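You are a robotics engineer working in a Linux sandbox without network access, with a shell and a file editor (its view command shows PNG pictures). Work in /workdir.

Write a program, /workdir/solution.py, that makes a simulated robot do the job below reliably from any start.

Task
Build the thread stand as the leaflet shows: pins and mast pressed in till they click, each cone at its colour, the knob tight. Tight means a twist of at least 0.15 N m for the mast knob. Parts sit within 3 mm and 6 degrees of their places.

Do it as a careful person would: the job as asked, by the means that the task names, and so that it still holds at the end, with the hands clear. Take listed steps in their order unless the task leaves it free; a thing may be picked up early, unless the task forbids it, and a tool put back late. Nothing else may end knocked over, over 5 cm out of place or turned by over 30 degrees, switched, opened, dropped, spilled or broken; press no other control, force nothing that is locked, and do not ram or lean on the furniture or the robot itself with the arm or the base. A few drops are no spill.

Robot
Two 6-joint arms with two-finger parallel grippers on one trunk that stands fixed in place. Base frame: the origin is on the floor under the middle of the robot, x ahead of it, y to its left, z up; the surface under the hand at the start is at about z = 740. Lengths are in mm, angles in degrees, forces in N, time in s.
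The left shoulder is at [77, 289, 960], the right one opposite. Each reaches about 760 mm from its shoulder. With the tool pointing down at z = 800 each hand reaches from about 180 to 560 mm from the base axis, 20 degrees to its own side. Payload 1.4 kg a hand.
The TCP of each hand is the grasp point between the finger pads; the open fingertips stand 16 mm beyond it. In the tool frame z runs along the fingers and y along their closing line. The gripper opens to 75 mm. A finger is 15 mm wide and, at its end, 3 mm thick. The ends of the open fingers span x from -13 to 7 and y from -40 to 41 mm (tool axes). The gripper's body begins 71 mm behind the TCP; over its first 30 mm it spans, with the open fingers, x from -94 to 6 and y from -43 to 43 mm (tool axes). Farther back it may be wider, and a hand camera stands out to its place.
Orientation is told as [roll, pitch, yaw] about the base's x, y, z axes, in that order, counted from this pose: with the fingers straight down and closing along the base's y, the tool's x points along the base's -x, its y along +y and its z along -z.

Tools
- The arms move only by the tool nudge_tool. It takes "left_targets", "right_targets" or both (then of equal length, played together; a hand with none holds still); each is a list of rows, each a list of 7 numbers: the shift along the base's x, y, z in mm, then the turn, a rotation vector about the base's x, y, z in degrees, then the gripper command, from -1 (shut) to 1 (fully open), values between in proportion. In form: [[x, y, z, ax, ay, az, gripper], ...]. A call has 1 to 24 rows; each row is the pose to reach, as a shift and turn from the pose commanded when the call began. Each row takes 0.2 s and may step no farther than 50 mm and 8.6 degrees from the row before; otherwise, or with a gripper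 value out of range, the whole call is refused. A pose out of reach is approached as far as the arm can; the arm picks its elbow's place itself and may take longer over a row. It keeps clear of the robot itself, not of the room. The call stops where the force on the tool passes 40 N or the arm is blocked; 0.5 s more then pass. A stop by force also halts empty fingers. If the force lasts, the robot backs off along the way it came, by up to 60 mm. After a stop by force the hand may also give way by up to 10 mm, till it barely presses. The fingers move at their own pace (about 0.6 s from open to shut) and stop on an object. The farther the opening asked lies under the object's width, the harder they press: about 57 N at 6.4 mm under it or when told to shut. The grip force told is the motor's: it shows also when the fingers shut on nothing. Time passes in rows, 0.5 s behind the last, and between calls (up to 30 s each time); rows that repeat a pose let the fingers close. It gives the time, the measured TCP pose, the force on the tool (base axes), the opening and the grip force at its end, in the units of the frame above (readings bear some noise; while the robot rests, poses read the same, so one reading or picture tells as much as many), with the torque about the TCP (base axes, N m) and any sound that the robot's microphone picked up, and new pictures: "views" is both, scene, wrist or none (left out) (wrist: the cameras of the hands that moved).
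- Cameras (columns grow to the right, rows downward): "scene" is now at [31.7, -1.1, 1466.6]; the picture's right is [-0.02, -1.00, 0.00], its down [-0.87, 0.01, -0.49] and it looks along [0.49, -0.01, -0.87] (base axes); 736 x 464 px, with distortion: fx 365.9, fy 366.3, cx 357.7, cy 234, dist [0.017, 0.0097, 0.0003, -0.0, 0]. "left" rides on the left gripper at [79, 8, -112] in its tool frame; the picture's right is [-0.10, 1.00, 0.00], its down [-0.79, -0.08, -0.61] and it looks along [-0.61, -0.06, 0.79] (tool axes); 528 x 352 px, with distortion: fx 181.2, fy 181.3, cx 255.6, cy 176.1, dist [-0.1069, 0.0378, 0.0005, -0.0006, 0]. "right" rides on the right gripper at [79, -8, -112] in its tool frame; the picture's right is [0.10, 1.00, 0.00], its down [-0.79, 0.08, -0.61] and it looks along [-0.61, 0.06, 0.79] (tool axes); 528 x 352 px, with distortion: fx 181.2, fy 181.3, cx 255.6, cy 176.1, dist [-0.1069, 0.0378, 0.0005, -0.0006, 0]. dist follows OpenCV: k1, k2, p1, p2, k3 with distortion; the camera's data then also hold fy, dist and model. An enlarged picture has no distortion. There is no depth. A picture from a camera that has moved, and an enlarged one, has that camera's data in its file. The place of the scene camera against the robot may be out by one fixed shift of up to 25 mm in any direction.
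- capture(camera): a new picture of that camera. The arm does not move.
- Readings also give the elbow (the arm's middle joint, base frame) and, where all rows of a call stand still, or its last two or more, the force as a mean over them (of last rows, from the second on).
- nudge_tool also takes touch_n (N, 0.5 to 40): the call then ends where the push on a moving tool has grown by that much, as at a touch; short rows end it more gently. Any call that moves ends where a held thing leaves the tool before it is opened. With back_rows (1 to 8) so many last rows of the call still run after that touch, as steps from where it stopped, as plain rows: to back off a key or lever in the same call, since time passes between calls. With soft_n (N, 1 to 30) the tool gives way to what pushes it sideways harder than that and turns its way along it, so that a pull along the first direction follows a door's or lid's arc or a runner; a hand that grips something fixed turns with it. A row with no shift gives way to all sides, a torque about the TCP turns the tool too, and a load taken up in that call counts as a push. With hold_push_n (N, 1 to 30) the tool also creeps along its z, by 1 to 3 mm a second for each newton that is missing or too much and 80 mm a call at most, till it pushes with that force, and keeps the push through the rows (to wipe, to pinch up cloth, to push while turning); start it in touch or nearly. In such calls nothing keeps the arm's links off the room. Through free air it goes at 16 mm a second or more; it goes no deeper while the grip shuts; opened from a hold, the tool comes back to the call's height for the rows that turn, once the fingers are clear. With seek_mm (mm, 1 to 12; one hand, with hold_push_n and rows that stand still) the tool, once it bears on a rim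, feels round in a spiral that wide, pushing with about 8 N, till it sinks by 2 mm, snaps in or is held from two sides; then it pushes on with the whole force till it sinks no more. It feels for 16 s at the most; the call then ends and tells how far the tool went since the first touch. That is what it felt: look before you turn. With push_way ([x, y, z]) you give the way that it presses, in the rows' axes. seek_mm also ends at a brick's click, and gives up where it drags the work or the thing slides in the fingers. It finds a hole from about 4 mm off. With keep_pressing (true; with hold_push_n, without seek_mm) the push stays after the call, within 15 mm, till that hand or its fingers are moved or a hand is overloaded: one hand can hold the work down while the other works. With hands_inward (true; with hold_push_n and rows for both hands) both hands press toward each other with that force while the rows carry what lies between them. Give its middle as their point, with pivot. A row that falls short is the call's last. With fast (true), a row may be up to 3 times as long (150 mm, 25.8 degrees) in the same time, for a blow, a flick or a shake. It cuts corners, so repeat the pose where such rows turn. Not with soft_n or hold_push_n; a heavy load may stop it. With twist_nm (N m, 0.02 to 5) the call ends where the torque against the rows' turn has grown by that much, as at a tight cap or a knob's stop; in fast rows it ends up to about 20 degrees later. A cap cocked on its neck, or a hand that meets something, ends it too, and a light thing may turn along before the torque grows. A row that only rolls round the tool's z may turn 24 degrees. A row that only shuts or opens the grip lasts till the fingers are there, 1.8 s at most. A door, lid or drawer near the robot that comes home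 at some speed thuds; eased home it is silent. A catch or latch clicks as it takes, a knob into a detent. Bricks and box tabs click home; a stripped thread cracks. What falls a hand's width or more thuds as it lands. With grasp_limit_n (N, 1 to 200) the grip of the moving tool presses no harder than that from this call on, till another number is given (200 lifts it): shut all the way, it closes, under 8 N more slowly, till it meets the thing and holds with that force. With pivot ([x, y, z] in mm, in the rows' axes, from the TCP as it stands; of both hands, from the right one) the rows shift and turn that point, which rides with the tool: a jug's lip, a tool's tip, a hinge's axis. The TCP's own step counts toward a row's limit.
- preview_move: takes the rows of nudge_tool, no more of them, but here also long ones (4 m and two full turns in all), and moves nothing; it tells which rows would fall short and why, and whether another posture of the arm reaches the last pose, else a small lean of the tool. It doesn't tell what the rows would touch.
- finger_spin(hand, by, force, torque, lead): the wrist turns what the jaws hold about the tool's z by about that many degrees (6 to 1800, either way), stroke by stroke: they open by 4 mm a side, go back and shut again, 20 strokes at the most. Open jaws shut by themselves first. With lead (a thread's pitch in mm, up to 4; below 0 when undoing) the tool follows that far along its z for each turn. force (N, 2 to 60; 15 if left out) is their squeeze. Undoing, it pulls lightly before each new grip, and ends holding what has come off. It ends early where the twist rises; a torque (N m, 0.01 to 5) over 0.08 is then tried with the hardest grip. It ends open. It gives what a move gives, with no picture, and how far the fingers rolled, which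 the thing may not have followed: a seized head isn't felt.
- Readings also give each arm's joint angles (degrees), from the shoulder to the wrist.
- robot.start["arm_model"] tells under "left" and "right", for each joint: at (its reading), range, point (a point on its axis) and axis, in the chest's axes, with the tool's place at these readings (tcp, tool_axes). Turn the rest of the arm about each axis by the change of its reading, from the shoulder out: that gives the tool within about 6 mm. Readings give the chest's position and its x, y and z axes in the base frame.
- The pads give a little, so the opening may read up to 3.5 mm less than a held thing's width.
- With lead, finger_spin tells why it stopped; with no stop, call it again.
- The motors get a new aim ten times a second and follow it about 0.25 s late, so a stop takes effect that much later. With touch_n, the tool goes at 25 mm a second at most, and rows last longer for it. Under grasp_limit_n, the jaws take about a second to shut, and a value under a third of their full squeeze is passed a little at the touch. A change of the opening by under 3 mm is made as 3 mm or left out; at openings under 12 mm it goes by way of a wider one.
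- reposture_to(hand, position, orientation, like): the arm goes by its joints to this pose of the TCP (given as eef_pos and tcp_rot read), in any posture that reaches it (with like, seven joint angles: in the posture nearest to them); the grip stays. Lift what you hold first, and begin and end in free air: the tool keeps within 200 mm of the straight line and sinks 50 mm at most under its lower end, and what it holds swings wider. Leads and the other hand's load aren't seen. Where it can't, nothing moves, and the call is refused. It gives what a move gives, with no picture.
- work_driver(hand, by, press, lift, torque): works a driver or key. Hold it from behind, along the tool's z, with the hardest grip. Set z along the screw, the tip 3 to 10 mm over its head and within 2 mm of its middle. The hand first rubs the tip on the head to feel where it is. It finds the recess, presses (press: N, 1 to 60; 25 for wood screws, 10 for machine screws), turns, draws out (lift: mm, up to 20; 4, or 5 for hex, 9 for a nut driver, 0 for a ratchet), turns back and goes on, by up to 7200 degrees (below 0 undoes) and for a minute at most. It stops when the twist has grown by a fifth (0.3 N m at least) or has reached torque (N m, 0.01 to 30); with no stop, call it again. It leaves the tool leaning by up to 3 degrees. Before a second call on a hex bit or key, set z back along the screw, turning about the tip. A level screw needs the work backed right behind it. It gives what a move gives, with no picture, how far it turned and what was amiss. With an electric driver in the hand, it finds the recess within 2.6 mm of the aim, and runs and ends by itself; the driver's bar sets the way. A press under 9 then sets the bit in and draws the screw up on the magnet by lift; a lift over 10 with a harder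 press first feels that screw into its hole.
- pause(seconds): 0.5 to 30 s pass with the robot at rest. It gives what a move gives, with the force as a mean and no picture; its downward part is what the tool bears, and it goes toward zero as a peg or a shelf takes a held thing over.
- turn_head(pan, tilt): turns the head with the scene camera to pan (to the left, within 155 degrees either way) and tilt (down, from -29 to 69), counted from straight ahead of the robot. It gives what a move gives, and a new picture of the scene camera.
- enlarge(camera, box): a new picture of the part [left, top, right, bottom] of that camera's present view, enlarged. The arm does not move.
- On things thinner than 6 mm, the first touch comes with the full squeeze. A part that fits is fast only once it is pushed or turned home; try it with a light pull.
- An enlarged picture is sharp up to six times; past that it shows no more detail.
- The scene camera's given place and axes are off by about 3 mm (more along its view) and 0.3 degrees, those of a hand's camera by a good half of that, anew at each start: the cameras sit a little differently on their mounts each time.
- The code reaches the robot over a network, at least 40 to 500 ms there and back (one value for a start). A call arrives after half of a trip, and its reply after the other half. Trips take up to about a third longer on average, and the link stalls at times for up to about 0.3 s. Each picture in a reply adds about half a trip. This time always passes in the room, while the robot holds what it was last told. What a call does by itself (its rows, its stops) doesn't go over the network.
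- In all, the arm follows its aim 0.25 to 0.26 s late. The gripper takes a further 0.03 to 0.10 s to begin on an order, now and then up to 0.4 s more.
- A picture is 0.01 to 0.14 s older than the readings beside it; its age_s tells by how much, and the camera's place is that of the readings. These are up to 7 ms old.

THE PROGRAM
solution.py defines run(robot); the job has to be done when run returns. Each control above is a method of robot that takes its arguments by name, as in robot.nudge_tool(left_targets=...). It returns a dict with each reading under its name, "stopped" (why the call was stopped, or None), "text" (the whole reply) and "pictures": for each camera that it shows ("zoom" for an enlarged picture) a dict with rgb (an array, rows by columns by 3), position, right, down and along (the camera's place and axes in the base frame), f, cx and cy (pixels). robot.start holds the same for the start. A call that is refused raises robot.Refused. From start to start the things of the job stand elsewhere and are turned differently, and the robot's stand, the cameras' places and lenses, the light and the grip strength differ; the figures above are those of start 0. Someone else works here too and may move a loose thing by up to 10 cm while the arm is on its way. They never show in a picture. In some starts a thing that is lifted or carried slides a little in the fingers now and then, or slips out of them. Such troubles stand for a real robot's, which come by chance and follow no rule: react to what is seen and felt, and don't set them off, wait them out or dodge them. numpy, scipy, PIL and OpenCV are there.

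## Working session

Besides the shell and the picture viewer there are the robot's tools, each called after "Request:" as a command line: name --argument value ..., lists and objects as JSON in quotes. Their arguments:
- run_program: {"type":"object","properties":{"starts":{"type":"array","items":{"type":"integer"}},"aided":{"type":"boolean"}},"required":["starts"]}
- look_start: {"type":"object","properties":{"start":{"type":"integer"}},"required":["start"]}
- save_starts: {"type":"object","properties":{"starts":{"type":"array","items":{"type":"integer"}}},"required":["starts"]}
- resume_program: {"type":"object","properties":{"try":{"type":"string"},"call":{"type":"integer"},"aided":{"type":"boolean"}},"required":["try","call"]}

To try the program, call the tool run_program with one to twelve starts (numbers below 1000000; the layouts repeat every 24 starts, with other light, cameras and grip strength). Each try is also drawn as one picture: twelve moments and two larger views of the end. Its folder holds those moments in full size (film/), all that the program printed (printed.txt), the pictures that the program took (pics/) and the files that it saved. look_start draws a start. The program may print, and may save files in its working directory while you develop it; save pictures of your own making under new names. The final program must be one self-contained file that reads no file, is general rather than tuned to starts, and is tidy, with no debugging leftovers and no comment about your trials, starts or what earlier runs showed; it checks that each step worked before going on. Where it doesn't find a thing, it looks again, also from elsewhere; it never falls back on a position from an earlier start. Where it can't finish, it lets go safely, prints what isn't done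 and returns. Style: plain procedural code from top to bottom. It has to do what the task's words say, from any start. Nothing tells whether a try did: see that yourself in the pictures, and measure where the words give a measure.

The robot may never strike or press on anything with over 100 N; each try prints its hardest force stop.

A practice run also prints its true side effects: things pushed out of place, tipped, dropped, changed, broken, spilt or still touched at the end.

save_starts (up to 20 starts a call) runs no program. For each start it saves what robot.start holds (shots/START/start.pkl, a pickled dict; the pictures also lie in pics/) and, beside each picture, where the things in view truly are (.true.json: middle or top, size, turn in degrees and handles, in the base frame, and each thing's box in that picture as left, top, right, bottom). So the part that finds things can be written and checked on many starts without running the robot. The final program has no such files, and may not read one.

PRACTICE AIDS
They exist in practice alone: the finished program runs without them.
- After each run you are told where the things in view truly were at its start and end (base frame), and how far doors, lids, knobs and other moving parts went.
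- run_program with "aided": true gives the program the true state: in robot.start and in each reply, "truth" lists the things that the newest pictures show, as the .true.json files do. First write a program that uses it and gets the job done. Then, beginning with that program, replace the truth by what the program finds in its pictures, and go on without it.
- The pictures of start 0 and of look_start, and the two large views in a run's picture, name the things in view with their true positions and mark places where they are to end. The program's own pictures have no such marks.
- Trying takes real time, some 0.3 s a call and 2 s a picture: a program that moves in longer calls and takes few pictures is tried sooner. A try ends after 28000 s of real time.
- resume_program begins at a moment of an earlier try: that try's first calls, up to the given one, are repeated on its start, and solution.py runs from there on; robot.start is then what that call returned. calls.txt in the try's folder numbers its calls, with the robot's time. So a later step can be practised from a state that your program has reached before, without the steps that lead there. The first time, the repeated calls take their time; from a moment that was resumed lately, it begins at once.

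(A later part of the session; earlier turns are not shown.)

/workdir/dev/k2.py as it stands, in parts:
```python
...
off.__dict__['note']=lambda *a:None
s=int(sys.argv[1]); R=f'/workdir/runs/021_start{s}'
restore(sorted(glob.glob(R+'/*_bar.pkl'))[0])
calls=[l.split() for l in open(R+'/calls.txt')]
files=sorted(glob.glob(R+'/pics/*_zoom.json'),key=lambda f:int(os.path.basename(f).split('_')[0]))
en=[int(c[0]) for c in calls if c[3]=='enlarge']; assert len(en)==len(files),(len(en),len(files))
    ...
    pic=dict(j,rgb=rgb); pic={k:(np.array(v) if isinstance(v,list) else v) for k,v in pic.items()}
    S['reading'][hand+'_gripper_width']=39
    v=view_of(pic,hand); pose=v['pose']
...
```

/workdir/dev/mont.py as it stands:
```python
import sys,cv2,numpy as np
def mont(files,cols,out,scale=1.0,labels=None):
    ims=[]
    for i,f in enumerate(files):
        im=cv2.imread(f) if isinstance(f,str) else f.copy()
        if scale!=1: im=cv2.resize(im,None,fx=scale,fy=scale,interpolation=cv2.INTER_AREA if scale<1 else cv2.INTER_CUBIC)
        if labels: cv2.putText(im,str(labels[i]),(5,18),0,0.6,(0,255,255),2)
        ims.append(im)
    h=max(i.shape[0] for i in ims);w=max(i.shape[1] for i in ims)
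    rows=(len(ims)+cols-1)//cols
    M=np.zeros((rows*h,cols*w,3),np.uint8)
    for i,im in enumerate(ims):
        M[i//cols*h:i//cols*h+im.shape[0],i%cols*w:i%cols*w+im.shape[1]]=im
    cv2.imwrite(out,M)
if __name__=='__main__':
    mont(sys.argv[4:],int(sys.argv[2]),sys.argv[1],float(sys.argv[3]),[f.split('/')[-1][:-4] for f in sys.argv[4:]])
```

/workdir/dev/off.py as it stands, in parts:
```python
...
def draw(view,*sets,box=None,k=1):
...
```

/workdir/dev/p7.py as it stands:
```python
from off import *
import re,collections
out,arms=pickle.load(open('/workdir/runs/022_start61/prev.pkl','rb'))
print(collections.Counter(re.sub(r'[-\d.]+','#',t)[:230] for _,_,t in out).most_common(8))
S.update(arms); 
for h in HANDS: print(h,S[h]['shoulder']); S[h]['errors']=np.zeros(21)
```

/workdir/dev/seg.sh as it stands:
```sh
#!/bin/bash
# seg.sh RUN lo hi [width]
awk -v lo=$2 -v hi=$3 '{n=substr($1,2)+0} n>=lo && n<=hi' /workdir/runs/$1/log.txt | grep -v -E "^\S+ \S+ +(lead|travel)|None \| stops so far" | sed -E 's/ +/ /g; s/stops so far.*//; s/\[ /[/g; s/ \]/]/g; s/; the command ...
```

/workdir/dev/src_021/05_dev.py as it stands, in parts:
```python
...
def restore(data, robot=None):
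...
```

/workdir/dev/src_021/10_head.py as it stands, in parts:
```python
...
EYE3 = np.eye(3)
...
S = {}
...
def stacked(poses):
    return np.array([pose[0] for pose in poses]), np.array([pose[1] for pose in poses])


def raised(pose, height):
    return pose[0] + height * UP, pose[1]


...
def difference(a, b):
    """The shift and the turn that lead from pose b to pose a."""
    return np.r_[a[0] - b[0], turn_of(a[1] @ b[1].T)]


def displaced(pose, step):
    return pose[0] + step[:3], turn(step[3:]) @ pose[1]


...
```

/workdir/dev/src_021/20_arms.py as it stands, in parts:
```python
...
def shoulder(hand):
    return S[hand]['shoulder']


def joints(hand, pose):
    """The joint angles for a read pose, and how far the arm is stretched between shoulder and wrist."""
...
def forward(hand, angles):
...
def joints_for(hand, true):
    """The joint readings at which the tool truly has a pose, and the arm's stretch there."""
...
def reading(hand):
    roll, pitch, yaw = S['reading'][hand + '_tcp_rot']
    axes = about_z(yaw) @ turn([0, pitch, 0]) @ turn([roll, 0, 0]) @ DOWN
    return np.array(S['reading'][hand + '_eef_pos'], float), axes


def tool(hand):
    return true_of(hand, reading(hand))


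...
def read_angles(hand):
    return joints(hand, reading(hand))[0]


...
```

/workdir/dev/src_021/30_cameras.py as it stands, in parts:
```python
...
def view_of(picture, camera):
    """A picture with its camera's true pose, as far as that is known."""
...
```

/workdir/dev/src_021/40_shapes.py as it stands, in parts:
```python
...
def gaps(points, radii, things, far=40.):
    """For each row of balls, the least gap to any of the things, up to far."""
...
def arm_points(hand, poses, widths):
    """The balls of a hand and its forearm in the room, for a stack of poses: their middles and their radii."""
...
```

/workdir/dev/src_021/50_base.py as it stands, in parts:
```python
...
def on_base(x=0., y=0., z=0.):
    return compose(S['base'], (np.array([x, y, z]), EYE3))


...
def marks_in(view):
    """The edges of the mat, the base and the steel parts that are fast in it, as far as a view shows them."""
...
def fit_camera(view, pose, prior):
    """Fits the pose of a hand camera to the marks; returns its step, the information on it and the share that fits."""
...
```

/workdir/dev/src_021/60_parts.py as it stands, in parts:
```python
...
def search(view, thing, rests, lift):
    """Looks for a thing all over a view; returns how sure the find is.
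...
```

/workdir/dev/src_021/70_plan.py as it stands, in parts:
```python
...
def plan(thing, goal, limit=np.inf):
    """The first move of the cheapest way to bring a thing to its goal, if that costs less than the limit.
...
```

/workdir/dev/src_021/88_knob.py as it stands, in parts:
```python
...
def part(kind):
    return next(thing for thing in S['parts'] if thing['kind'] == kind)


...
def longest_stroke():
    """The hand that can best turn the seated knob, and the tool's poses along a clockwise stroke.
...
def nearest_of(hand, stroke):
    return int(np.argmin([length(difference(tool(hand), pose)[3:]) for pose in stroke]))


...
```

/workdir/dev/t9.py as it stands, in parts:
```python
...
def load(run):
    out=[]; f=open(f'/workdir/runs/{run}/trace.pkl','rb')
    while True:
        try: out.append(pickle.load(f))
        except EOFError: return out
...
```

```bash
cd /workdir/dev; cat >> p7.py <<'EOF'
import matplotlib; matplotlib.use('Agg')
EOF
sed -i '$d' p7.py; cat >> p7.py <<'EOF'
plate=dict(kind='plate', pose=((shoulder('left') + shoulder('right')) / 2 - [58, 0, 217], EYE3))
rows=[]
for h,pose,t in out:
    pts,r=arm_points(h,stacked([pose]),np.array([37.5]))
    short=float(re.search(r'short by ([\d.]+)',t).group(1)) if 'short' in t else -1
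    g=gaps(pts,r,[plate],60.)[0]
    rel=pts[0]-shoulder(h); d=np.hypot(np.hypot(rel[:,0],rel[:,1]),np.maximum(rel[:,2]-0,0))-r; k=d.argmin()
    rows.append((short,g,d[k],k,*rel[k],*joints_for(h,pose)[0]))
rows=np.array(rows)
bad=rows[:,0]>=0
print('bad with plate gap>0:'); print(rows[bad&(rows[:,1]>0)][np.argsort(rows[bad&(rows[:,1]>0)][:,2])])
print('ok with smallest shoulder gap'); print(rows[~bad][np.argsort(rows[~bad][:,2])[:14]])
print('ok with plate gap<0',np.sort(rows[~bad,1])[:40])
EOF
python3 p7.py | tail -n +4
```

```text
bad with plate gap>0:
[[  87.    27.2  -16.3  156.    -1.9   -1.8   -3.1   40.3  -68.3  154.8   51.4   96.4    7. ]
 [  52.    42.2   21.9  156.    20.1   11.4   33.8   -0.5  -38.5  146.8   54.    89.5   -1.5]
 [ 102.    60.    31.8  156.    41.    21.8   20.6  -43.6  -63.3  148.4   44.1  115.5   19.3]
 [  52.    15.8   34.4  156.    28.6  -14.    42.9  -24.2  -27.8  143.8   55.6   90.5    3.2]
 [  48.     1.4   41.3  156.    -3.8   50.7   32.5   12.3  -41.4  149.4   60.3   96.5   28.8]
 [  36.    60.    45.   156.    -1.2  -40.1   49.9   61.5  -62.6  139.4   58.6  129.8   33. ]
 [  39.     6.2   50.5  156.    61.9  -31.3    4.9  -34.    -5.9  143.7   43.5   89.8    7.2]
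 [  68.    58.8   63.4  156.    61.4   53.9   10.8  -58.5  -30.2  145.4   37.9   99.4   17.9]
 [  41.    23.7   66.5  156.     9.9  -37.7   76.1  -41.3  -30.8  136.7   63.6   88.8   -6.5]
 [ 137.    60.    66.8  156.   -13.   -82.4   20.4  -73.2  -36.3  144.7   40.7   79.7  -16.7]
 [  16.     7.    72.9  156.    65.3   64.4    5.8   36.7    6.1  138.    46.4   88.4    8.4]
 [  20.     7.9   85.3  156.    88.8  -50.1   22.4  -36.3   11.9  133.3   54.2   87.2    7.9]
 [  13.     3.4   90.3  156.   107.7   13.9   11.7   33.7   -5.1  144.4   46.1   92.9  -28.6]
 [  56.     3.2  107.9  156.   108.6   65.7  -28.1  -56.4   17.5  137.5   38.1   83.5   25.9]
 [ 107.    33.   117.9  156.    88.5 -104.5  -15.   -75.9    6.9  137.3   38.1   88.6   30.5]
 [  19.     9.3  144.7  163.   142.    60.   101.8   22.9    3.   154.1   16.2   30.5  -82.2]
 [  57.    53.7  151.7  163.    13.  -156.8  109.6  -85.3    1.6  152.1    8.6   54.   -61.3]
 [ 125.    29.6  155.7  163.    73.5 -155.4   93.4  -64.7    8.6  151.3   12.1  107.    64.3]
 [ 102.    29.5  174.7  151.   104.7  154.6 -155.3  -39.2   26.4  145.2   14.3  146.8   97.2]
 [   6.     8.2  174.8  151.   124.6  139.1  -64.7   41.2   -1.6  143.2   29.9   61.   -72.9]
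 [  10.     6.7  175.6  156.   118.4  153.    20.8   60.8   18.3  113.5   51.7   90.5   -9.1]
 [  32.     0.1  178.4  162.   106.7 -129.8  139.5   50.6   11.9  143.6  -10.4  101.4   15.8]
 [ 131.    53.9  198.2  162.    55.6  209.1   99.7  -75.1   28.1  137.3   26.7   24.4 -103.3]
 [   9.     9.2  198.9  156.    32.2 -215.1   12.8   57.    12.4  122.1   46.4   89.    47.3]
 [   6.    17.3  261.   161.   118.8  227.6  157.    62.4   35.7  102.9   41.1   89.5  -52.1]
 [   4.     5.6  313.7  161.    95.4  301.1  159.1   72.4   48.1   65.5   73.3   93.1  -24.2]]
ok with smallest shoulder gap
[[ -1.    1.5  57.  156.   75.9   4.1 -46.5  -0.5  19.3 144.3  32.8  89.4   1.9]
 [ -1.    3.7  59.  156.   72.3   4.1  29.   53.6 -39.6 145.9  52.6  78.7 -26.9]
 [ -1.    0.3  63.  156.   28.  -62.6  45.   15.4 -44.5 146.9  65.1  82.2 -31.4]
 [ -1.   60.   65.7 156.   39.4 -52.7  53.5 -54.8 -56.4 141.   39.6 103.8   9.2]
 [ -1.   47.8  66.3 156.   49.3  69.7  -0.2  20.5 -22.5 147.6  40.5  97.9  28.3]
 [ -1.   60.   66.5 156.   70.4 -24.6  41.8  -4.9 -32.3 139.9  48.5  99.8  21. ]
 [ -1.   52.9  66.9 156.   32.4 -79.5   4.9  39.1 -47.4 148.1  47.5 125.   42.8]
 [ -1.   56.7  68.9 156.   65.5  58.1   8.7 -49.5 -33.7 146.1  32.8  98.5  12. ]
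 [ -1.   14.2  75.4 156.   41.7 -61.6  58.2  66.7 -23.2 135.   52.8  89.2  -2.8]
 [ -1.   10.6  76.2 156.   93.6  17.  -37.5  12.7  16.3 140.1  35.4  89.7   1.6]
 [ -1.   58.7  77.4 156.   55.7 -77.9  10.7 -30.6 -19.  142.7  39.8  85.3 -15.6]
 [ -1.   29.1  78.  156.   96.8   4.8 -19.2  20.8 -53.3 153.4  46.5  44.9 -47.1]
 [ -1.   60.   78.1  19.   72.1   5.6  29.5 -14.5 -45.8 130.8  81.8  76.  -45.9]
 [ -1.   37.5  78.2 156.   80.7 -50.9  18.2  -0.2  -3.8 141.6  47.9  87.2  25.8]]
ok with plate gap<0 [-34.1 -29.8 -27.4 -26.6 -25.8 -25.4 -22.  -21.9 -19.  -17.8 -15.4 -15.3 -14.6 -14.4 -11.9  -9.6  -8.2  -7.4  -7.3  -7.2  -6.7  -4.   -3.7  -2.8  -2.2  -2.   -1.9  -1.8  -1.3   0.2   0.3   1.3   1.5   2.    3.1   3.2
   3.7   5.2   5.6   5.7]
```

```bash
cd /workdir/dev; cat > p8.py <<'EOF'
from off import *
restore('/workdir/runs/021_start61/0529_survey.pkl')
st=plan(part('mast'),on_base(0,0,-12)); h=st['hand']
for up in (0,10,28):
    p=raised(st['take'],up); rd=forward(h,joints_for(h,p)[0])
    for q in (p,rd):
        pts,r=arm_points(h,stacked([q]),np.array([28.])); rel=pts[0]-shoulder(h); d=np.hypot(np.hypot(rel[:,0],rel[:,1]),np.maximum(rel[:,2],0))-r; k=d.argmin(); print(up,d[k],k,rel[k])
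for f in sorted(glob.glob('/workdir/runs/02[01]_*/*_survey.pkl')):
    if int(os.path.basename(f)[:4]) in range(30,50): restore(f); print(f[14:26],S['left']['errors'][6:9],S['right']['errors'][6:9])
EOF
python3 p8.py; grep -h "robot's body\|out of reach" ../runs/021_*/log.txt ../runs/020_*/log.txt | sed -E 's/.*\((row [^)]*)\).*/\1/; s/[0-9.]+/#/g' | sort | uniq -c; grep -c "robot's body" ../runs/02[01]_*/log.txt
```

```text
0 54.91924355740733 156 [56.1 48.1 -6.4]
0 53.59722540437723 156 [58.9 42.4 -6.5]
10 55.00448131854506 156 [56.1 48.1  3.6]
10 53.54320057644307 156 [58.8 42.4  3.5]
28 57.99671825947226 156 [56.1 48.1 21.6]
28 56.354969794659524 156 [58.5 42.3 21.6]
020_start19/ [-2.1 -0.8  0.8] [ 7.7 -4.7  0.4]
020_start20/ [-3.4 -7.8  2.4] [-12.7  -7.4   2.3]
020_start37/ [-3.3 -8.5 -1.3] [-30.2 -13.4   6.4]
020_start4/0 [-21.1   9.4   3.2] [-8.9  7.7 -0.9]
020_start7/0 [ 15.7 -12.3  -3.1] [-11.4  -8.6   0.7]
020_start8/0 [ 3.2 11.3  4.3] [-0.3 14.4 -0.7]
021_start28/ [-11.1  12.9   2.5] [ 3.  14.5 -1.2]
021_start31/ [13.2  7.3 -2.6] [-9.4 11.8  3.9]
021_start32/ [-10.1  -3.6  -0.5] [-13.6   0.5  -0.6]
021_start43/ [-19.1  -9.9   0.2] [-12.7 -12.6   1.3]
021_start44/ [-21.1  -4.3   1.4] [-33.5  -4.4   3.1]
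021_start61/ [ 4.6  8.  -0.9] [-20.5   4.5   5.4]
      1 [# #s] say STOPPED a disc is out of reach ['felt discs', 'holders', 'cones', 'mast', 'guide bar', 'knob', 'last check']
      1 row #: joint # at its end (# is at the shoulder
      1 row #: joint #, # at its end (# is at the shoulder
     31 row #: the arm would meet the robot's body; short by # mm and # degrees
../runs/020_start19/log.txt:0
../runs/020_start20/log.txt:0
../runs/020_start37/log.txt:0
../runs/020_start4/log.txt:0
../runs/020_start7/log.txt:0
../runs/020_start8/log.txt:0
../runs/021_start28/log.txt:0
../runs/021_start31/log.txt:0
../runs/021_start32/log.txt:0
../runs/021_start43/log.txt:0
../runs/021_start44/log.txt:0
../runs/021_start61/log.txt:31
```

```bash
cd /workdir/dev; ./seg.sh 021_start44 755 822 170 | cut -c1-150; echo; ./seg.sh 021_start43 783 807 170 | cut -c1-150
```

```text
[755 1109s] stroke 0.4 miss [-0.5 -0.2 0.4 0.1 -1. 1.8] F [-1.2, -0.8, 1.9] w 23.8 g 28.4
[758 1116s] locate [0.3 0.1 0. -0.2 -0.2 -0.1] 0.64 93
[758 1116s] locate WIDE [1.1 -5. -2. -0.3 0.3 -0.3] 0.7 101
[767 1128s] settle 9 [-0.7 -0.9 0.] -2.18 [-0.9 0.7 -0.6]
[768 1130s] shut miss [1.1 1.3 1.2 1. -0.8 0.8] F [-2.7, 0.8, -0.2] w 0.0 g 0.1
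[772 1134s] locate [-0.8 -0.4 0.6 0.2 -0. -0.] 0.81 107
[772 1134s] locate WIDE [-3.1 -1.5 2.6 0.2 -0.5 0.] 0.89 118
[773 1134s] stopped in row 3: TOUCH| 
[773 1135s] settle 0 [-7.7 -4.3 0.] -15.62 [-3.2 2.9 -0.1]
[774 1138s] shut miss [6.1 8.3 15.6 3.4 -2.2 0.2] F [-4.0, -1.1, 0.9] w 0.0 g 20.8
[779 1147s] say knob height 0.93 0.2
[780 1147s] say bar turn 1.93 0.96 [-0.4 0.5 -0.1]
[782 1153s] locate [-0.9 -0.3 -0.4 -0. 0.2 0.] 0.89 135
[785 1160s] locate [-0.5 0.1 0.4 0.1 0.3 0.1] 0.19 23
[785 1160s] locate WIDE [-4. 0.1 -3.5 -0.5 0.9 0.1] 0.99 125
[788 1162s] locate [0.7 -0.2 0.3 0.1 -0.2 -0.2] 0.84 76
[788 1162s] locate WIDE [0.9 -0.9 2.3 0.1 -0.5 -0.1] 1.0 90
[789 1164s] settle 1 [-0.9 -0.1 0.] 0.04 [-0.1 -0.2 -0.1]
[790 1165s] shut miss [-0.7 -0.2 2.2 0.2 0.7 -0.] F [0.3, -0.2, -0.2] w 23.8 g 28.3
[791 1170s] stroke -0.2 miss [-0.7 -1. 2. -0.5 -0.1 0.4] F [-2.7, -1.3, 1.0] w 23.6 g 27.5
[794 1177s] locate [0.4 0.1 0.4 0. -0.2 -0.2] 1.0 90
[795 1178s] settle 1 [-0.3 -0.4 0.] 0.02 [-0.1 0.2 0.]
[796 1180s] shut miss [-0.1 0.8 0.1 0.1 -0.2 0.1] F [2.4, 0.1, -0.3] w 23.9 g 26.7
[797 1180s] stopped in row 19: the torque grew by the amount asked| 
[797 1184s] stroke -0.5 miss [0.3 -0.8 0.5 -0.3 -0.4 -0.6] F [2.1, 1.9, 1.7] w 23.9 g 26.2
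[800 1190s] locate [-0.1 -0.2 0.2 -0. -0.1 -0.] 1.0 91
[803 1193s] settle 3 [0.1 0.3 0.] 0.59 [0.1 -0.1 -1.2]
[804 1195s] shut miss [0.2 0.5 0.3 -0.1 -0. 1.1] F [2.8, 0.6, 0.4] w 23.8 g 41.4
[805 1196s] tighten 0.1 miss [-0.4 1.3 0.2 0.4 -0.3 1.1] F [4.4, 0.4, 1.8] w 23.6 g 40.5
[806 1197s] tighten 0.1 miss [-1. 1.3 0.3 0.6 -0.1 1.] F [3.7, -0.6, 3.0] w 23.6 g 40.5
[807 1198s] tighten 0.1 miss [-1. 1.1 -0. 0.9 -0.1 0.7] F [3.3, 0.0, 0.4] w 23.6 g 39.6
[808 1199s] tighten 0.1 miss [-1.3 1.1 -0. 0.9 -0.2 1.1] F [4.8, -1.1, 1.2] w 23.6 g 40.3
[809 1200s] tighten 0.1 miss [-0.9 1.5 0.1 0.6 -0.4 1.2] F [2.3, -1.3, 0.2] w 23.6 g 39.5
[810 1201s] tighten 0.1 miss [-0.8 1.3 0.1 0.6 -0.5 1.6] F [3.0, -0.3, 1.7] w 23.6 g 40.4
[813 1203s] locate [0.3 -0. -0. -0. 0. -0.] 0.99 87
[813 1203s] settle 0 [-0.5 -0. 0.] 0.17 [-0. -0.3 0.6]
[814 1205s] shut miss [0.8 0.2 0. 0.1 0. -0.1] F [0.4, 0.7, 1.2] w 23.9 g 41.1
[815 1206s] tighten 0.1 miss [-0.5 1.7 0.3 0.7 -0.5 1.5] F [5.1, 0.4, 2.9] w 23.9 g 41.6
[820 1215s] say knob height 0.91 -0.52
[821 1215s] say bar turn 2.26 0.98 [-0.4 0.6 -0.1]
[822 1215s] say inspect yellow 0.82 0.66 [0.8 -0.4 -0. -0. -0.2 -0.] True

[783 1169s] stroke 1.4 miss [-2.3 0.2 -0.1 0.2 -0.6 1.7] F [-2.1, -0.2, 1.8] w 23.9 g 29.1
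[786 1175s] locate [-0.6 0.2 -0.2 -0.1 -0.1 -0.1] 0.59 106
[786 1175s] locate WIDE [-2. 1.1 -1.1 -0.1 0. -0.4] 0.58 106
[795 1186s] settle 9 [-0.2 0. 0.] 0.7 [-1. -0.6 -0.2]
[796 1188s] shut miss [-0.6 -3.2 -2. 0.2 1. -0.2] F [0.4, 0.6, 2.3] w 0.0 g 0.0
[800 1192s] locate [1.3 -0.5 0.1 -0.1 -0. 0.] 0.84 125
[800 1192s] locate WIDE [2.4 -1.5 -0.9 -0.1 0.3 0.] 0.96 143
[805 1199s] settle 5 [1.1 0.7 0.] -0.02 [0. 0.5 0.1]
[806 1200s] shut miss [0.8 -0.3 1.7 -0.1 -0.7 0.1] F [-1.9, 0.5, 0.5] w 23.7 g 28.6
[807 1205s] stroke 1.1 miss [-1.6 0.2 2.3 -0.2 0.5 1.3] F [-2.8, -2.0, -1.5] w 23.7 g 28.7
```

```bash
cd /workdir/dev; cat > k3.py <<'EOF'
from off import *
import off, json
from PIL import Image
off.__dict__['note']=lambda *a:None
ims=[]
for s,ns in ((43,(781,786,800)),(44,(758,772,785))):
  R=f'/workdir/runs/021_start{s}'
  restore(sorted(glob.glob(R+'/*_bar.pkl'))[0])
  calls=[l.split() for l in open(R+'/calls.txt')]
  files=sorted(glob.glob(R+'/pics/*_zoom.json'),key=lambda f:int(os.path.basename(f).split('_')[0]))
  en=[int(c[0]) for c in calls if c[3]=='enlarge']
  hand,st=longest_stroke()
  for n in ns:
    f=files[en.index(n)]
    j=json.load(open(f)); rgb=np.array(Image.open(f[:-4]+'png').convert('RGB'))
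    pic=dict(j,rgb=rgb); pic={k:(np.array(v) if isinstance(v,list) else v) for k,v in pic.items()}
    S['reading'][hand+'_gripper_width']=39
    v=view_of(pic,hand); pose=v['pose']; e0=marks_in(v); im0=draw(v,e0,k=1)
    best=None
    for sp in ([1,1,1,.3,.3,.3],[3,3,3,.8,.8,.8],[6,6,6,1.5,1.5,1.5],[8,8,8,2,2,2]):
        step,told,share=fit_camera(v,pose,np.diag(sp)**2); print(s,n,sp[0],step,round(share,2),np.sqrt(np.diag(np.linalg.inv(told+np.diag(1/np.square(sp))))))
        if best is None or share>best[0]: best=share,step
    v['pose']=displaced(pose,best[1]); ims.append(np.hstack([im0[:180,150:450],draw(v,marks_in(v))[:180,150:450]]))
cv2.imwrite('a.png',cv2.resize(np.vstack([np.hstack([ims[k],ims[k+3]]) for k in range(3)]),None,fx=1.5,fy=1.5,interpolation=cv2.INTER_CUBIC))
EOF
python3 k3.py
```

```text
43 781 1 [ 0.   0.6  0.2 -0.  -0.1 -0.1] 0.96 [0.5 0.7 0.8 0.1 0.1 0.1]
43 781 3 [ 0.2  1.2  0.3 -0.1 -0.  -0.1] 0.95 [0.7 1.1 1.4 0.1 0.2 0.2]
43 781 6 [ 0.4  1.4  0.1 -0.1  0.  -0. ] 0.96 [0.8 1.2 1.7 0.2 0.2 0.2]
43 781 8 [ 0.4  1.5  0.  -0.1  0.  -0. ] 0.96 [0.8 1.3 1.7 0.2 0.3 0.2]
43 786 1 [-0.7  0.2 -0.4 -0.2 -0.1 -0.2] 0.58 [0.5 0.9 0.8 0.1 0.1 0.2]
43 786 3 [-1.4  0.3 -0.9 -0.1 -0.  -0.4] 0.59 [1.  2.1 1.5 0.2 0.2 0.2]
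43 786 6 [-3.6 -9.6 -3.6  0.4 -0.1 -0.8] 0.67 [1.1 1.7 1.7 0.2 0.3 0.2]
43 786 8 [ -4.6 -10.8  -3.1   0.5  -0.3  -0.9] 0.67 [1.1 1.6 1.6 0.2 0.3 0.2]
43 800 1 [ 1.6 -1.2 -0.3 -0.2  0.1 -0.1] 0.91 [0.5 0.7 0.8 0.1 0.1 0.1]
43 800 3 [ 2.2 -1.1 -1.  -0.2  0.3 -0. ] 0.95 [0.7 1.2 1.5 0.1 0.2 0.2]
43 800 6 [ 2.6 -0.6 -1.8 -0.1  0.4 -0. ] 0.97 [0.8 1.4 1.8 0.2 0.3 0.2]
43 800 8 [ 2.8 -0.4 -2.  -0.1  0.5 -0. ] 0.97 [0.8 1.5 1.9 0.2 0.3 0.2]
44 758 1 [ 0.6 -0.1 -0.2 -0.4 -0.1 -0.3] 0.65 [0.6 1.  0.8 0.1 0.1 0.2]
44 758 3 [ 2.8 -3.8 -2.7 -0.7  0.6 -0.2] 0.71 [0.9 1.1 1.6 0.3 0.2 0.2]
44 758 6 [ 2.9 -4.1 -6.5 -0.3  1.  -0.6] 0.75 [1.  1.1 1.5 0.2 0.2 0.2]
44 758 8 [ 3.3 -3.7 -8.2 -0.2  1.3 -0.7] 0.0 [1.1 1.1 1.4 0.2 0.2 0.2]
44 772 1 [-0.4 -0.5  0.6  0.1 -0.1 -0.2] 0.82 [0.5 0.9 0.7 0.1 0.1 0.1]
44 772 3 [-2.1 -3.1  2.   0.1 -0.5 -0.2] 0.87 [0.6 1.9 1.2 0.2 0.2 0.2]
44 772 6 [-2.9 -5.   2.5  0.1 -0.6 -0.2] 0.93 [0.6 2.1 1.3 0.2 0.2 0.2]
44 772 8 [-3.1 -5.4  2.6  0.1 -0.7 -0.2] 0.0 [0.5 2.1 1.3 0.2 0.2 0.2]
44 785 1 [-1.9 -0.4 -1.1 -0.6  0.6  0.5] 0.91 [0.7 0.8 0.8 0.1 0.1 0.1]
44 785 3 [-3.6 -0.6 -3.3 -0.4  0.8  0.2] 0.97 [0.9 1.  1.1 0.1 0.2 0.2]
44 785 6 [-3.8 -0.8 -3.7 -0.4  0.8  0.1] 0.97 [0.9 1.1 1.1 0.2 0.2 0.2]
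44 785 8 [-3.9 -0.8 -3.8 -0.4  0.8  0.1] 0.98 [1.  1.1 1.1 0.2 0.2 0.2]
```

View /workdir/dev/a.png

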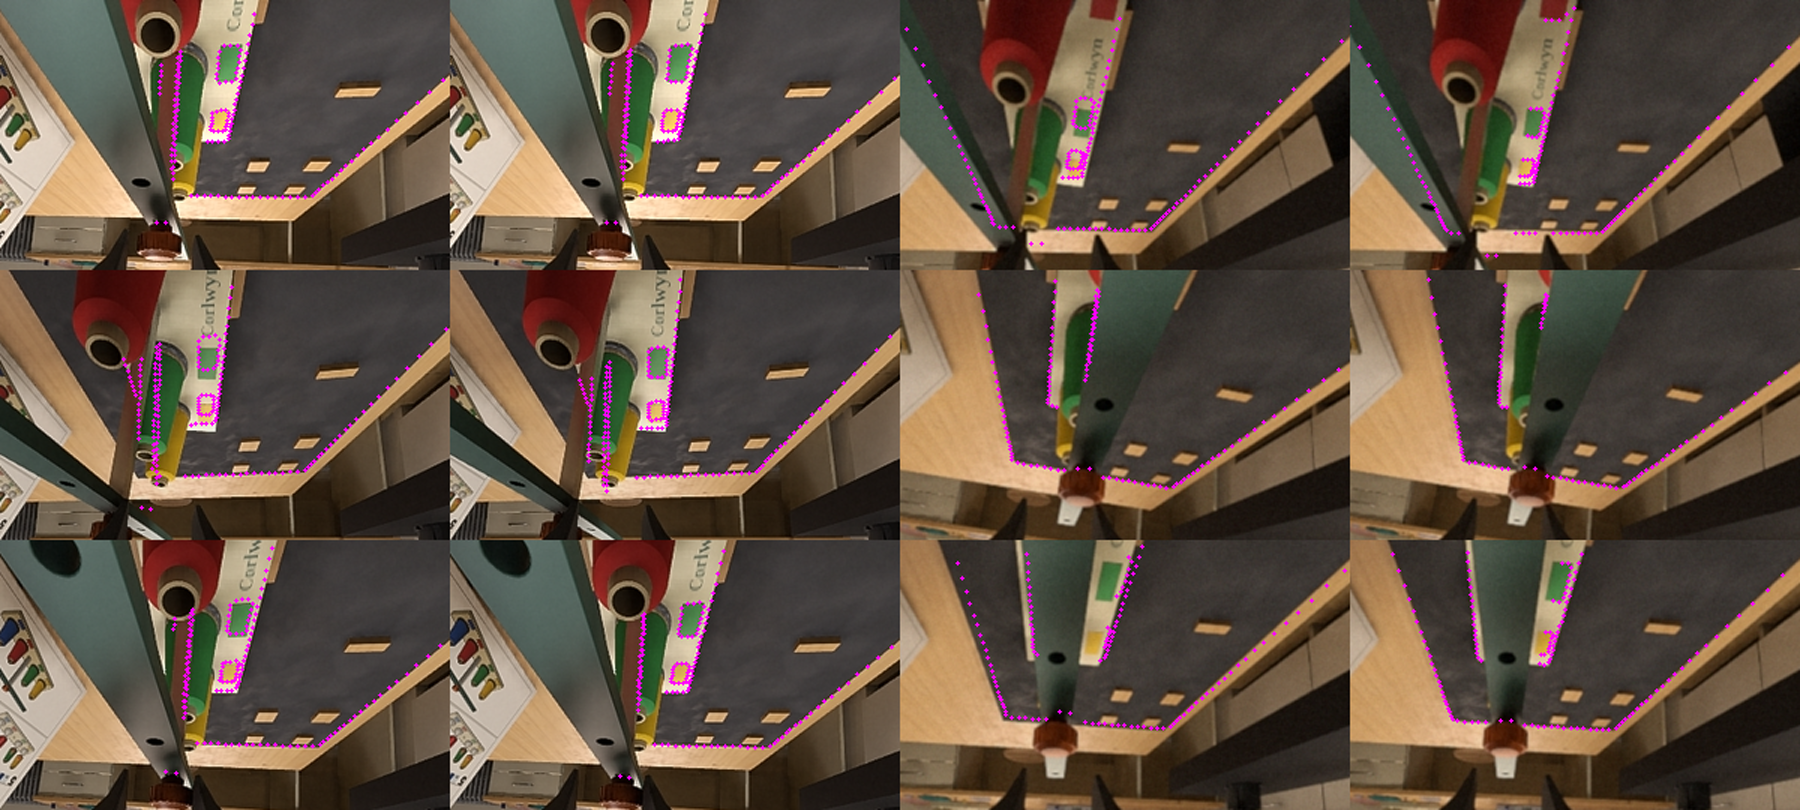

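```bash
cd /workdir/dev; cat > k4.py <<'EOF'
from off import *
import off
off.__dict__['note']=lambda *a:None
def trace(R):
    f=open(R+'/trace.pkl','rb'); out={}
    while True:
        try: x=pickle.load(f); out[x[0]]=x[1:]
        except EOFError: return out
if __name__=='__main__':
  s=int(sys.argv[1]); R=f'/workdir/runs/021_start{s}'; T=trace(R)
  restore(sorted(glob.glob(R+'/*_bar.pkl'))[0]); hand,st=longest_stroke()
  for n in range(int(sys.argv[2]),int(sys.argv[3])):
    if n not in T: continue
    kw,r,c=T[n]; S['reading']=r; rows=np.array(kw[hand+'_targets']); cmd=displaced(c[hand][0],rows[-1][:6]); t=tool(hand); k=nearest_of(hand,st)
    print(n,len(rows),'k',k,'tool',difference(t,st[k])[:3],'cmd-read',difference(cmd,reading(hand)),'dJ',joints(hand,cmd)[0]-read_angles(hand),'F',np.array(r[hand+'_force']),'w',r[hand+'_gripper_width'],(r['stopped'] or '')[:30])
EOF
python3 k4.py 43 773 797;  python3 k4.py 44 750 760
```

```text
773 20 k 19 tool [-2.1  0.1  1.8] cmd-read [ 0.8 -2.2 -1.5 -0.5 -0.5 -1.7] dJ [ 0.   1.  -1.2  1.4  1.2  1.9] F [-3.  -2.8 -0.7] w 23.9 
774 2 k 19 tool [-3.4 -2.1 -0.3] cmd-read [ 2.1  0.   0.5 -0.1 -0.6 -1.1] dJ [ 0.   0.9 -1.6  1.1  0.7  1.2] F [1.7 1.2 0.4] w 39.1 
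775 21 k 0 tool [-1.4 -1.4  1.8] cmd-read [-0.8  0.8 -1.5 -0.1  0.3  0.6] dJ [ 0.1  0.6 -0.8  1.  -0.2 -0.7] F [-2.6 -0.9  0. ] w 39.1 
777 2 k 0 tool [-0.  -2.   1.3] cmd-read [-3.   1.1 -1.5 -0.   0.7  0.1] dJ [ 0.1  0.1  0.1  0.5 -0.2  0.1] F [0.1 0.4 0.8] w 23.7 
778 20 k 19 tool [-2.1 -0.3  1.7] cmd-read [ 0.8 -1.8 -1.8 -0.2 -0.6 -1.9] dJ [ 0.   0.9 -1.1  1.3  1.   2.2] F [-2.8 -1.8 -1.7] w 23.7 
779 2 k 19 tool [-3.9 -2.1 -2.1] cmd-read [ 2.6  0.   2.  -0.  -0.4 -1. ] dJ [-0.   1.1 -2.3  1.6  0.5  1.1] F [2.7 3.  0.3] w 38.6 
780 21 k 0 tool [-0.3 -2.   1.9] cmd-read [-1.9  1.3 -1.9 -0.1  0.1  0. ] dJ [ 0.2 -0.4  1.1 -0.7  0.1  0.2] F [-2.3  0.  -0.1] w 38.6 
782 2 k 0 tool [-0.2 -1.1  1.8] cmd-read [ 1.3 -0.4  2.2 -0.4  0.  -0.6] dJ [ 0.1  0.1 -0.8  0.4  0.6  0.6] F [-1.6 -0.5 -0.8] w 23.9 
783 21 k 19 tool [-2.6 -0.3  0.9] cmd-read [ 1.5 -1.6 -1.1 -0.7  0.7 -2.2] dJ [-0.1  3.  -5.3  5.   0.9  2.6] F [-2.1 -0.2  1.8] w 23.9 
784 2 k 19 tool [-4.5 -1.6 -1.1] cmd-read [ 3.5 -0.3  0.9 -0.9  0.4 -1.1] dJ [-0.   2.8 -5.1  3.8  0.9  1.1] F [-4.2 -2.7 -0.1] w 38.9 
785 21 k 0 tool [-9.6 -7.  -5.9] cmd-read [ 7.7  6.6  5.5  1.5 -2.5  1. ] dJ [ 0.2  0.1 -0.6 -1.9 -1.1 -0.6] F [-6.2 -2.2  0. ] w 38.6 
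787 3 k 0 tool [-5.9 -6.2 -4.7] cmd-read [ 7.9  7.8  7.1  1.9 -3.1  0.8] dJ [ 0.3 -0.7  0.8 -3.4 -1.2 -0.1] F [-1.8 -3.6 -0.5] w 38.6 
788 3 k 0 tool [-2.9 -1.1 -3.4] cmd-read [ 3.4  2.7  8.1  1.4 -1.2  0.3] dJ [-0.1 -0.4 -0.5 -0.6 -1.1  0. ] F [ 0.5 -2.6 -2. ] w 38.6 
789 3 k 0 tool [-1.2  1.6  0.7] cmd-read [ 1.2 -2.4  2.5 -0.2 -0.4 -0.3] dJ [-0.2 -0.3 -0.  -0.   0.3 -0.1] F [-4.4 -2.8 -3.1] w 38.6 
790 3 k 0 tool [0.8 4.9 6.3] cmd-read [-0.4 -5.5 -3.  -1.2  0.2 -0.7] dJ [-0.2 -0.2  0.6  0.2  1.1 -0. ] F [-6.2 -1.5 -3.4] w 38.6 
791 3 k 0 tool [1.5 4.7 4.4] cmd-read [-1.6 -4.9 -2.6 -1.5  1.  -0.5] dJ [-0.1  0.5 -0.9  1.9  1.3 -0.1] F [ 1.7 -1.1  2.9] w 38.6 
792 3 k 0 tool [-0.7  4.5  4.5] cmd-read [ 0.2 -6.7 -5.6 -2.5  0.4 -0.6] dJ [-0.   0.6 -0.7  1.4  2.3 -0.5] F [-3.8  0.   0.1] w 38.6 
793 3 k 0 tool [-2.3  2.5  4.5] cmd-read [ 1.3 -5.  -5.6 -1.4  0.5 -0.9] dJ [-0.2  0.5 -0.2  0.3  1.4  0.3] F [-5.2  0.1  0.6] w 38.6 
794 3 k 0 tool [1.8 1.6 4.4] cmd-read [-1.6 -2.  -3.8 -0.1  0.4 -0.1] dJ [-0.2 -0.2  1.1 -0.4 -0.1 -0. ] F [-6.9  1.4 -0.4] w 38.6 
795 3 k 0 tool [ 0.4 -0.7  1.1] cmd-read [-0.1 -0.1  2.9 -0.2 -0.2 -0.2] dJ [ 0.1 -0.3 -0.2  0.2  0.4  0.2] F [1.3 2.6 3.7] w 38.6 
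796 2 k 0 tool [-0.4 -3.8 -0.2] cmd-read [ 0.7  2.7  3.6  0.5 -0.6  0.1] dJ [ 0.2 -0.4  0.1 -0.6 -0.3  0.3] F [0.4 0.6 2.3] w 0.0 
750 23 k 22 tool [0.4 1.1 2. ] cmd-read [-1.  -1.6 -2.2 -0.5  0.3 -2. ] dJ [ 0.   1.7 -2.4  2.9  0.5  2.6] F [-2.1 -0.5 -0.1] w 23.9 
751 2 k 22 tool [-1.3  0.7  0.4] cmd-read [ 0.6 -1.2 -0.9 -0.5  0.3 -0.9] dJ [-0.1  1.3 -2.1  2.   0.4  1. ] F [-3.8 -3.4 -0.9] w 39.1 
752 24 k 0 tool [-0.4  0.7  0.5] cmd-read [-1.2  0.8 -1.3  0.1 -0.   0.1] dJ [ 0.1 -0.4  1.1 -0.7 -0.1  0. ] F [-3.8 -0.5 -1. ] w 39.1 
754 2 k 0 tool [0.3 1.4 0.6] cmd-read [ 0.7  0.4  1.8  0.1 -0.1 -0.6] dJ [-0.  -0.3  0.2 -0.5 -0.   0.8] F [ 3.2 -0.5  3. ] w 23.8 
755 23 k 22 tool [-0.6  0.9  0.4] cmd-read [-0.1 -1.3 -0.8 -0.8  0.9 -2.3] dJ [-0.1  3.  -5.2  5.2  0.4  2.9] F [-1.2 -0.8  1.9] w 23.8 
756 2 k 22 tool [-2.8 -1.1 -0.7] cmd-read [ 2.1  0.7  0.1 -1.   1.  -1.1] dJ [ 0.   3.3 -5.7  4.7  0.4  1.4] F [0.4 0.8 1.1] w 38.9 
757 24 k 0 tool [-12.7 -11.   -6.5] cmd-read [11.4 12.7  3.9  3.4 -2.8  1.2] dJ [ 0.3  0.6 -1.2 -2.5 -2.5 -0.9] F [-6.7 -3.8  1.2] w 38.5 
759 3 k 0 tool [-8.2  6.6  3.2] cmd-read [ 7.8  2.   2.2  0.2 -2.6 -0.5] dJ [ 0.2 -1.   1.3 -3.2  0.7  0.8] F [-5.5 -4.3 -1.9] w 38.5 
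```

```bash
cd /workdir/dev; ./seg.sh 021_start43 310 314 170 | grep -i "holder"; ./seg.sh 021_start43 404 425 170; cd ../runs/021_start43;  python3 /workdir/dev/mont.py /workdir/dev/a.png 3 .8 0314_inspect.jpg 0406_survey.jpg 0408_nolocate.jpg 0409_take.jpg 0420_inspect.jpg 0423_take.jpg
```

```text
[311 412s] say inspect holder 1.07 0.98 [0.4 -0. -0. -0.1 -0.1 -0.] False
[312 412s] say inspect holder 1.08 1.0 [0.4 0. 0. -0. -0. 0.] False
[313 412s] say inspect holder 1.07 0.98 [0.4 -0. 0. -0. -0.1 0.] False
[314 412s] say inspect holder 1.06 0.95 [0.2 -0. -0. 0.1 0. 0.] False
[314 412s] ==== PLAN holder 8.4 from [-82. -189. -18.] up to [1. 122. 5.] last grip [-6.2 -0. 18.] tilt 38 margin 98 J [4. 28. 131. -16. 93. -1.] > tilt 38 margin 50 J [3
[406 548s] say inspect holder 0.78 0.95 [0.9 0.8 0. -0.1 -0.1 0.] True
[406 548s] say DONE holder [0.9 0.8 0.]
[406 548s] ==== PLAN holder 10.33 from [66. -382. -18.] up to [-1. -122. 5.] last grip [-3.1 5.4 25.] tilt 37 margin 35 J [-11. 63. 59. 32. 117. 38.] > tilt 38 margin 150
[408 553s] locate [-0.5 0.4 -0.8 0. 0. 0.] 1.0 18
[408 553s] locate WIDE [-0.4 0.3 -0.5 0.1 0.1 -0.] 1.0 18
[408 553s] locate FAILED
[409 553s] take holder [3.7 2.2 -4.1 1.7 0.3 0.] 0.56 ev 0.6 w 37.5
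[413 559s] settle 4 [-0.3 0.2 0.] -0.01 [0. 0.3 0.1]
[414 561s] settle 0 [0.7 -0.9 0.] -1.4 [0. 0.1 0.]
[415 564s] shut miss [0.5 1.2 0.5 -0.2 -0.4 0.1] F [-0.4, -0.1, 0.1] w 0.5 g 0.1
[415 564s] say TROUBLE the holder is not between the fingers
[420 571s] say inspect holder 0.04 0.26 [1.1 0.3 0. -0. -0. -0.] False
[420 571s] found holder 1.02 [81. -395. -29.] [-0. 0. 1.]
[420 571s] ==== PLAN holder 9.68 from [81. -395. -29.] up to [-1. -122. 5.] last grip [-4.4 4.4 25.] tilt 38 margin 38 J [-14. 64. 61. 23. 108. 21.] > tilt 38 margin 151 
[422 576s] locate [-0.3 -0. -0.4 -0. 0. 0.] 0.69 9
[422 576s] locate WIDE [0.2 1.2 -0.7 0.1 0.1 0.] 1.0 14
[422 576s] locate FAILED
[423 576s] take holder [0.2 -2.6 0.7 -0.2 -0.1 -0.] 0.94 ev 0.79 w 37.5
[424 578s] settle 1 [-1.6 0.4 0.] 0.47 [-0.2 0.1 -0.1]
```

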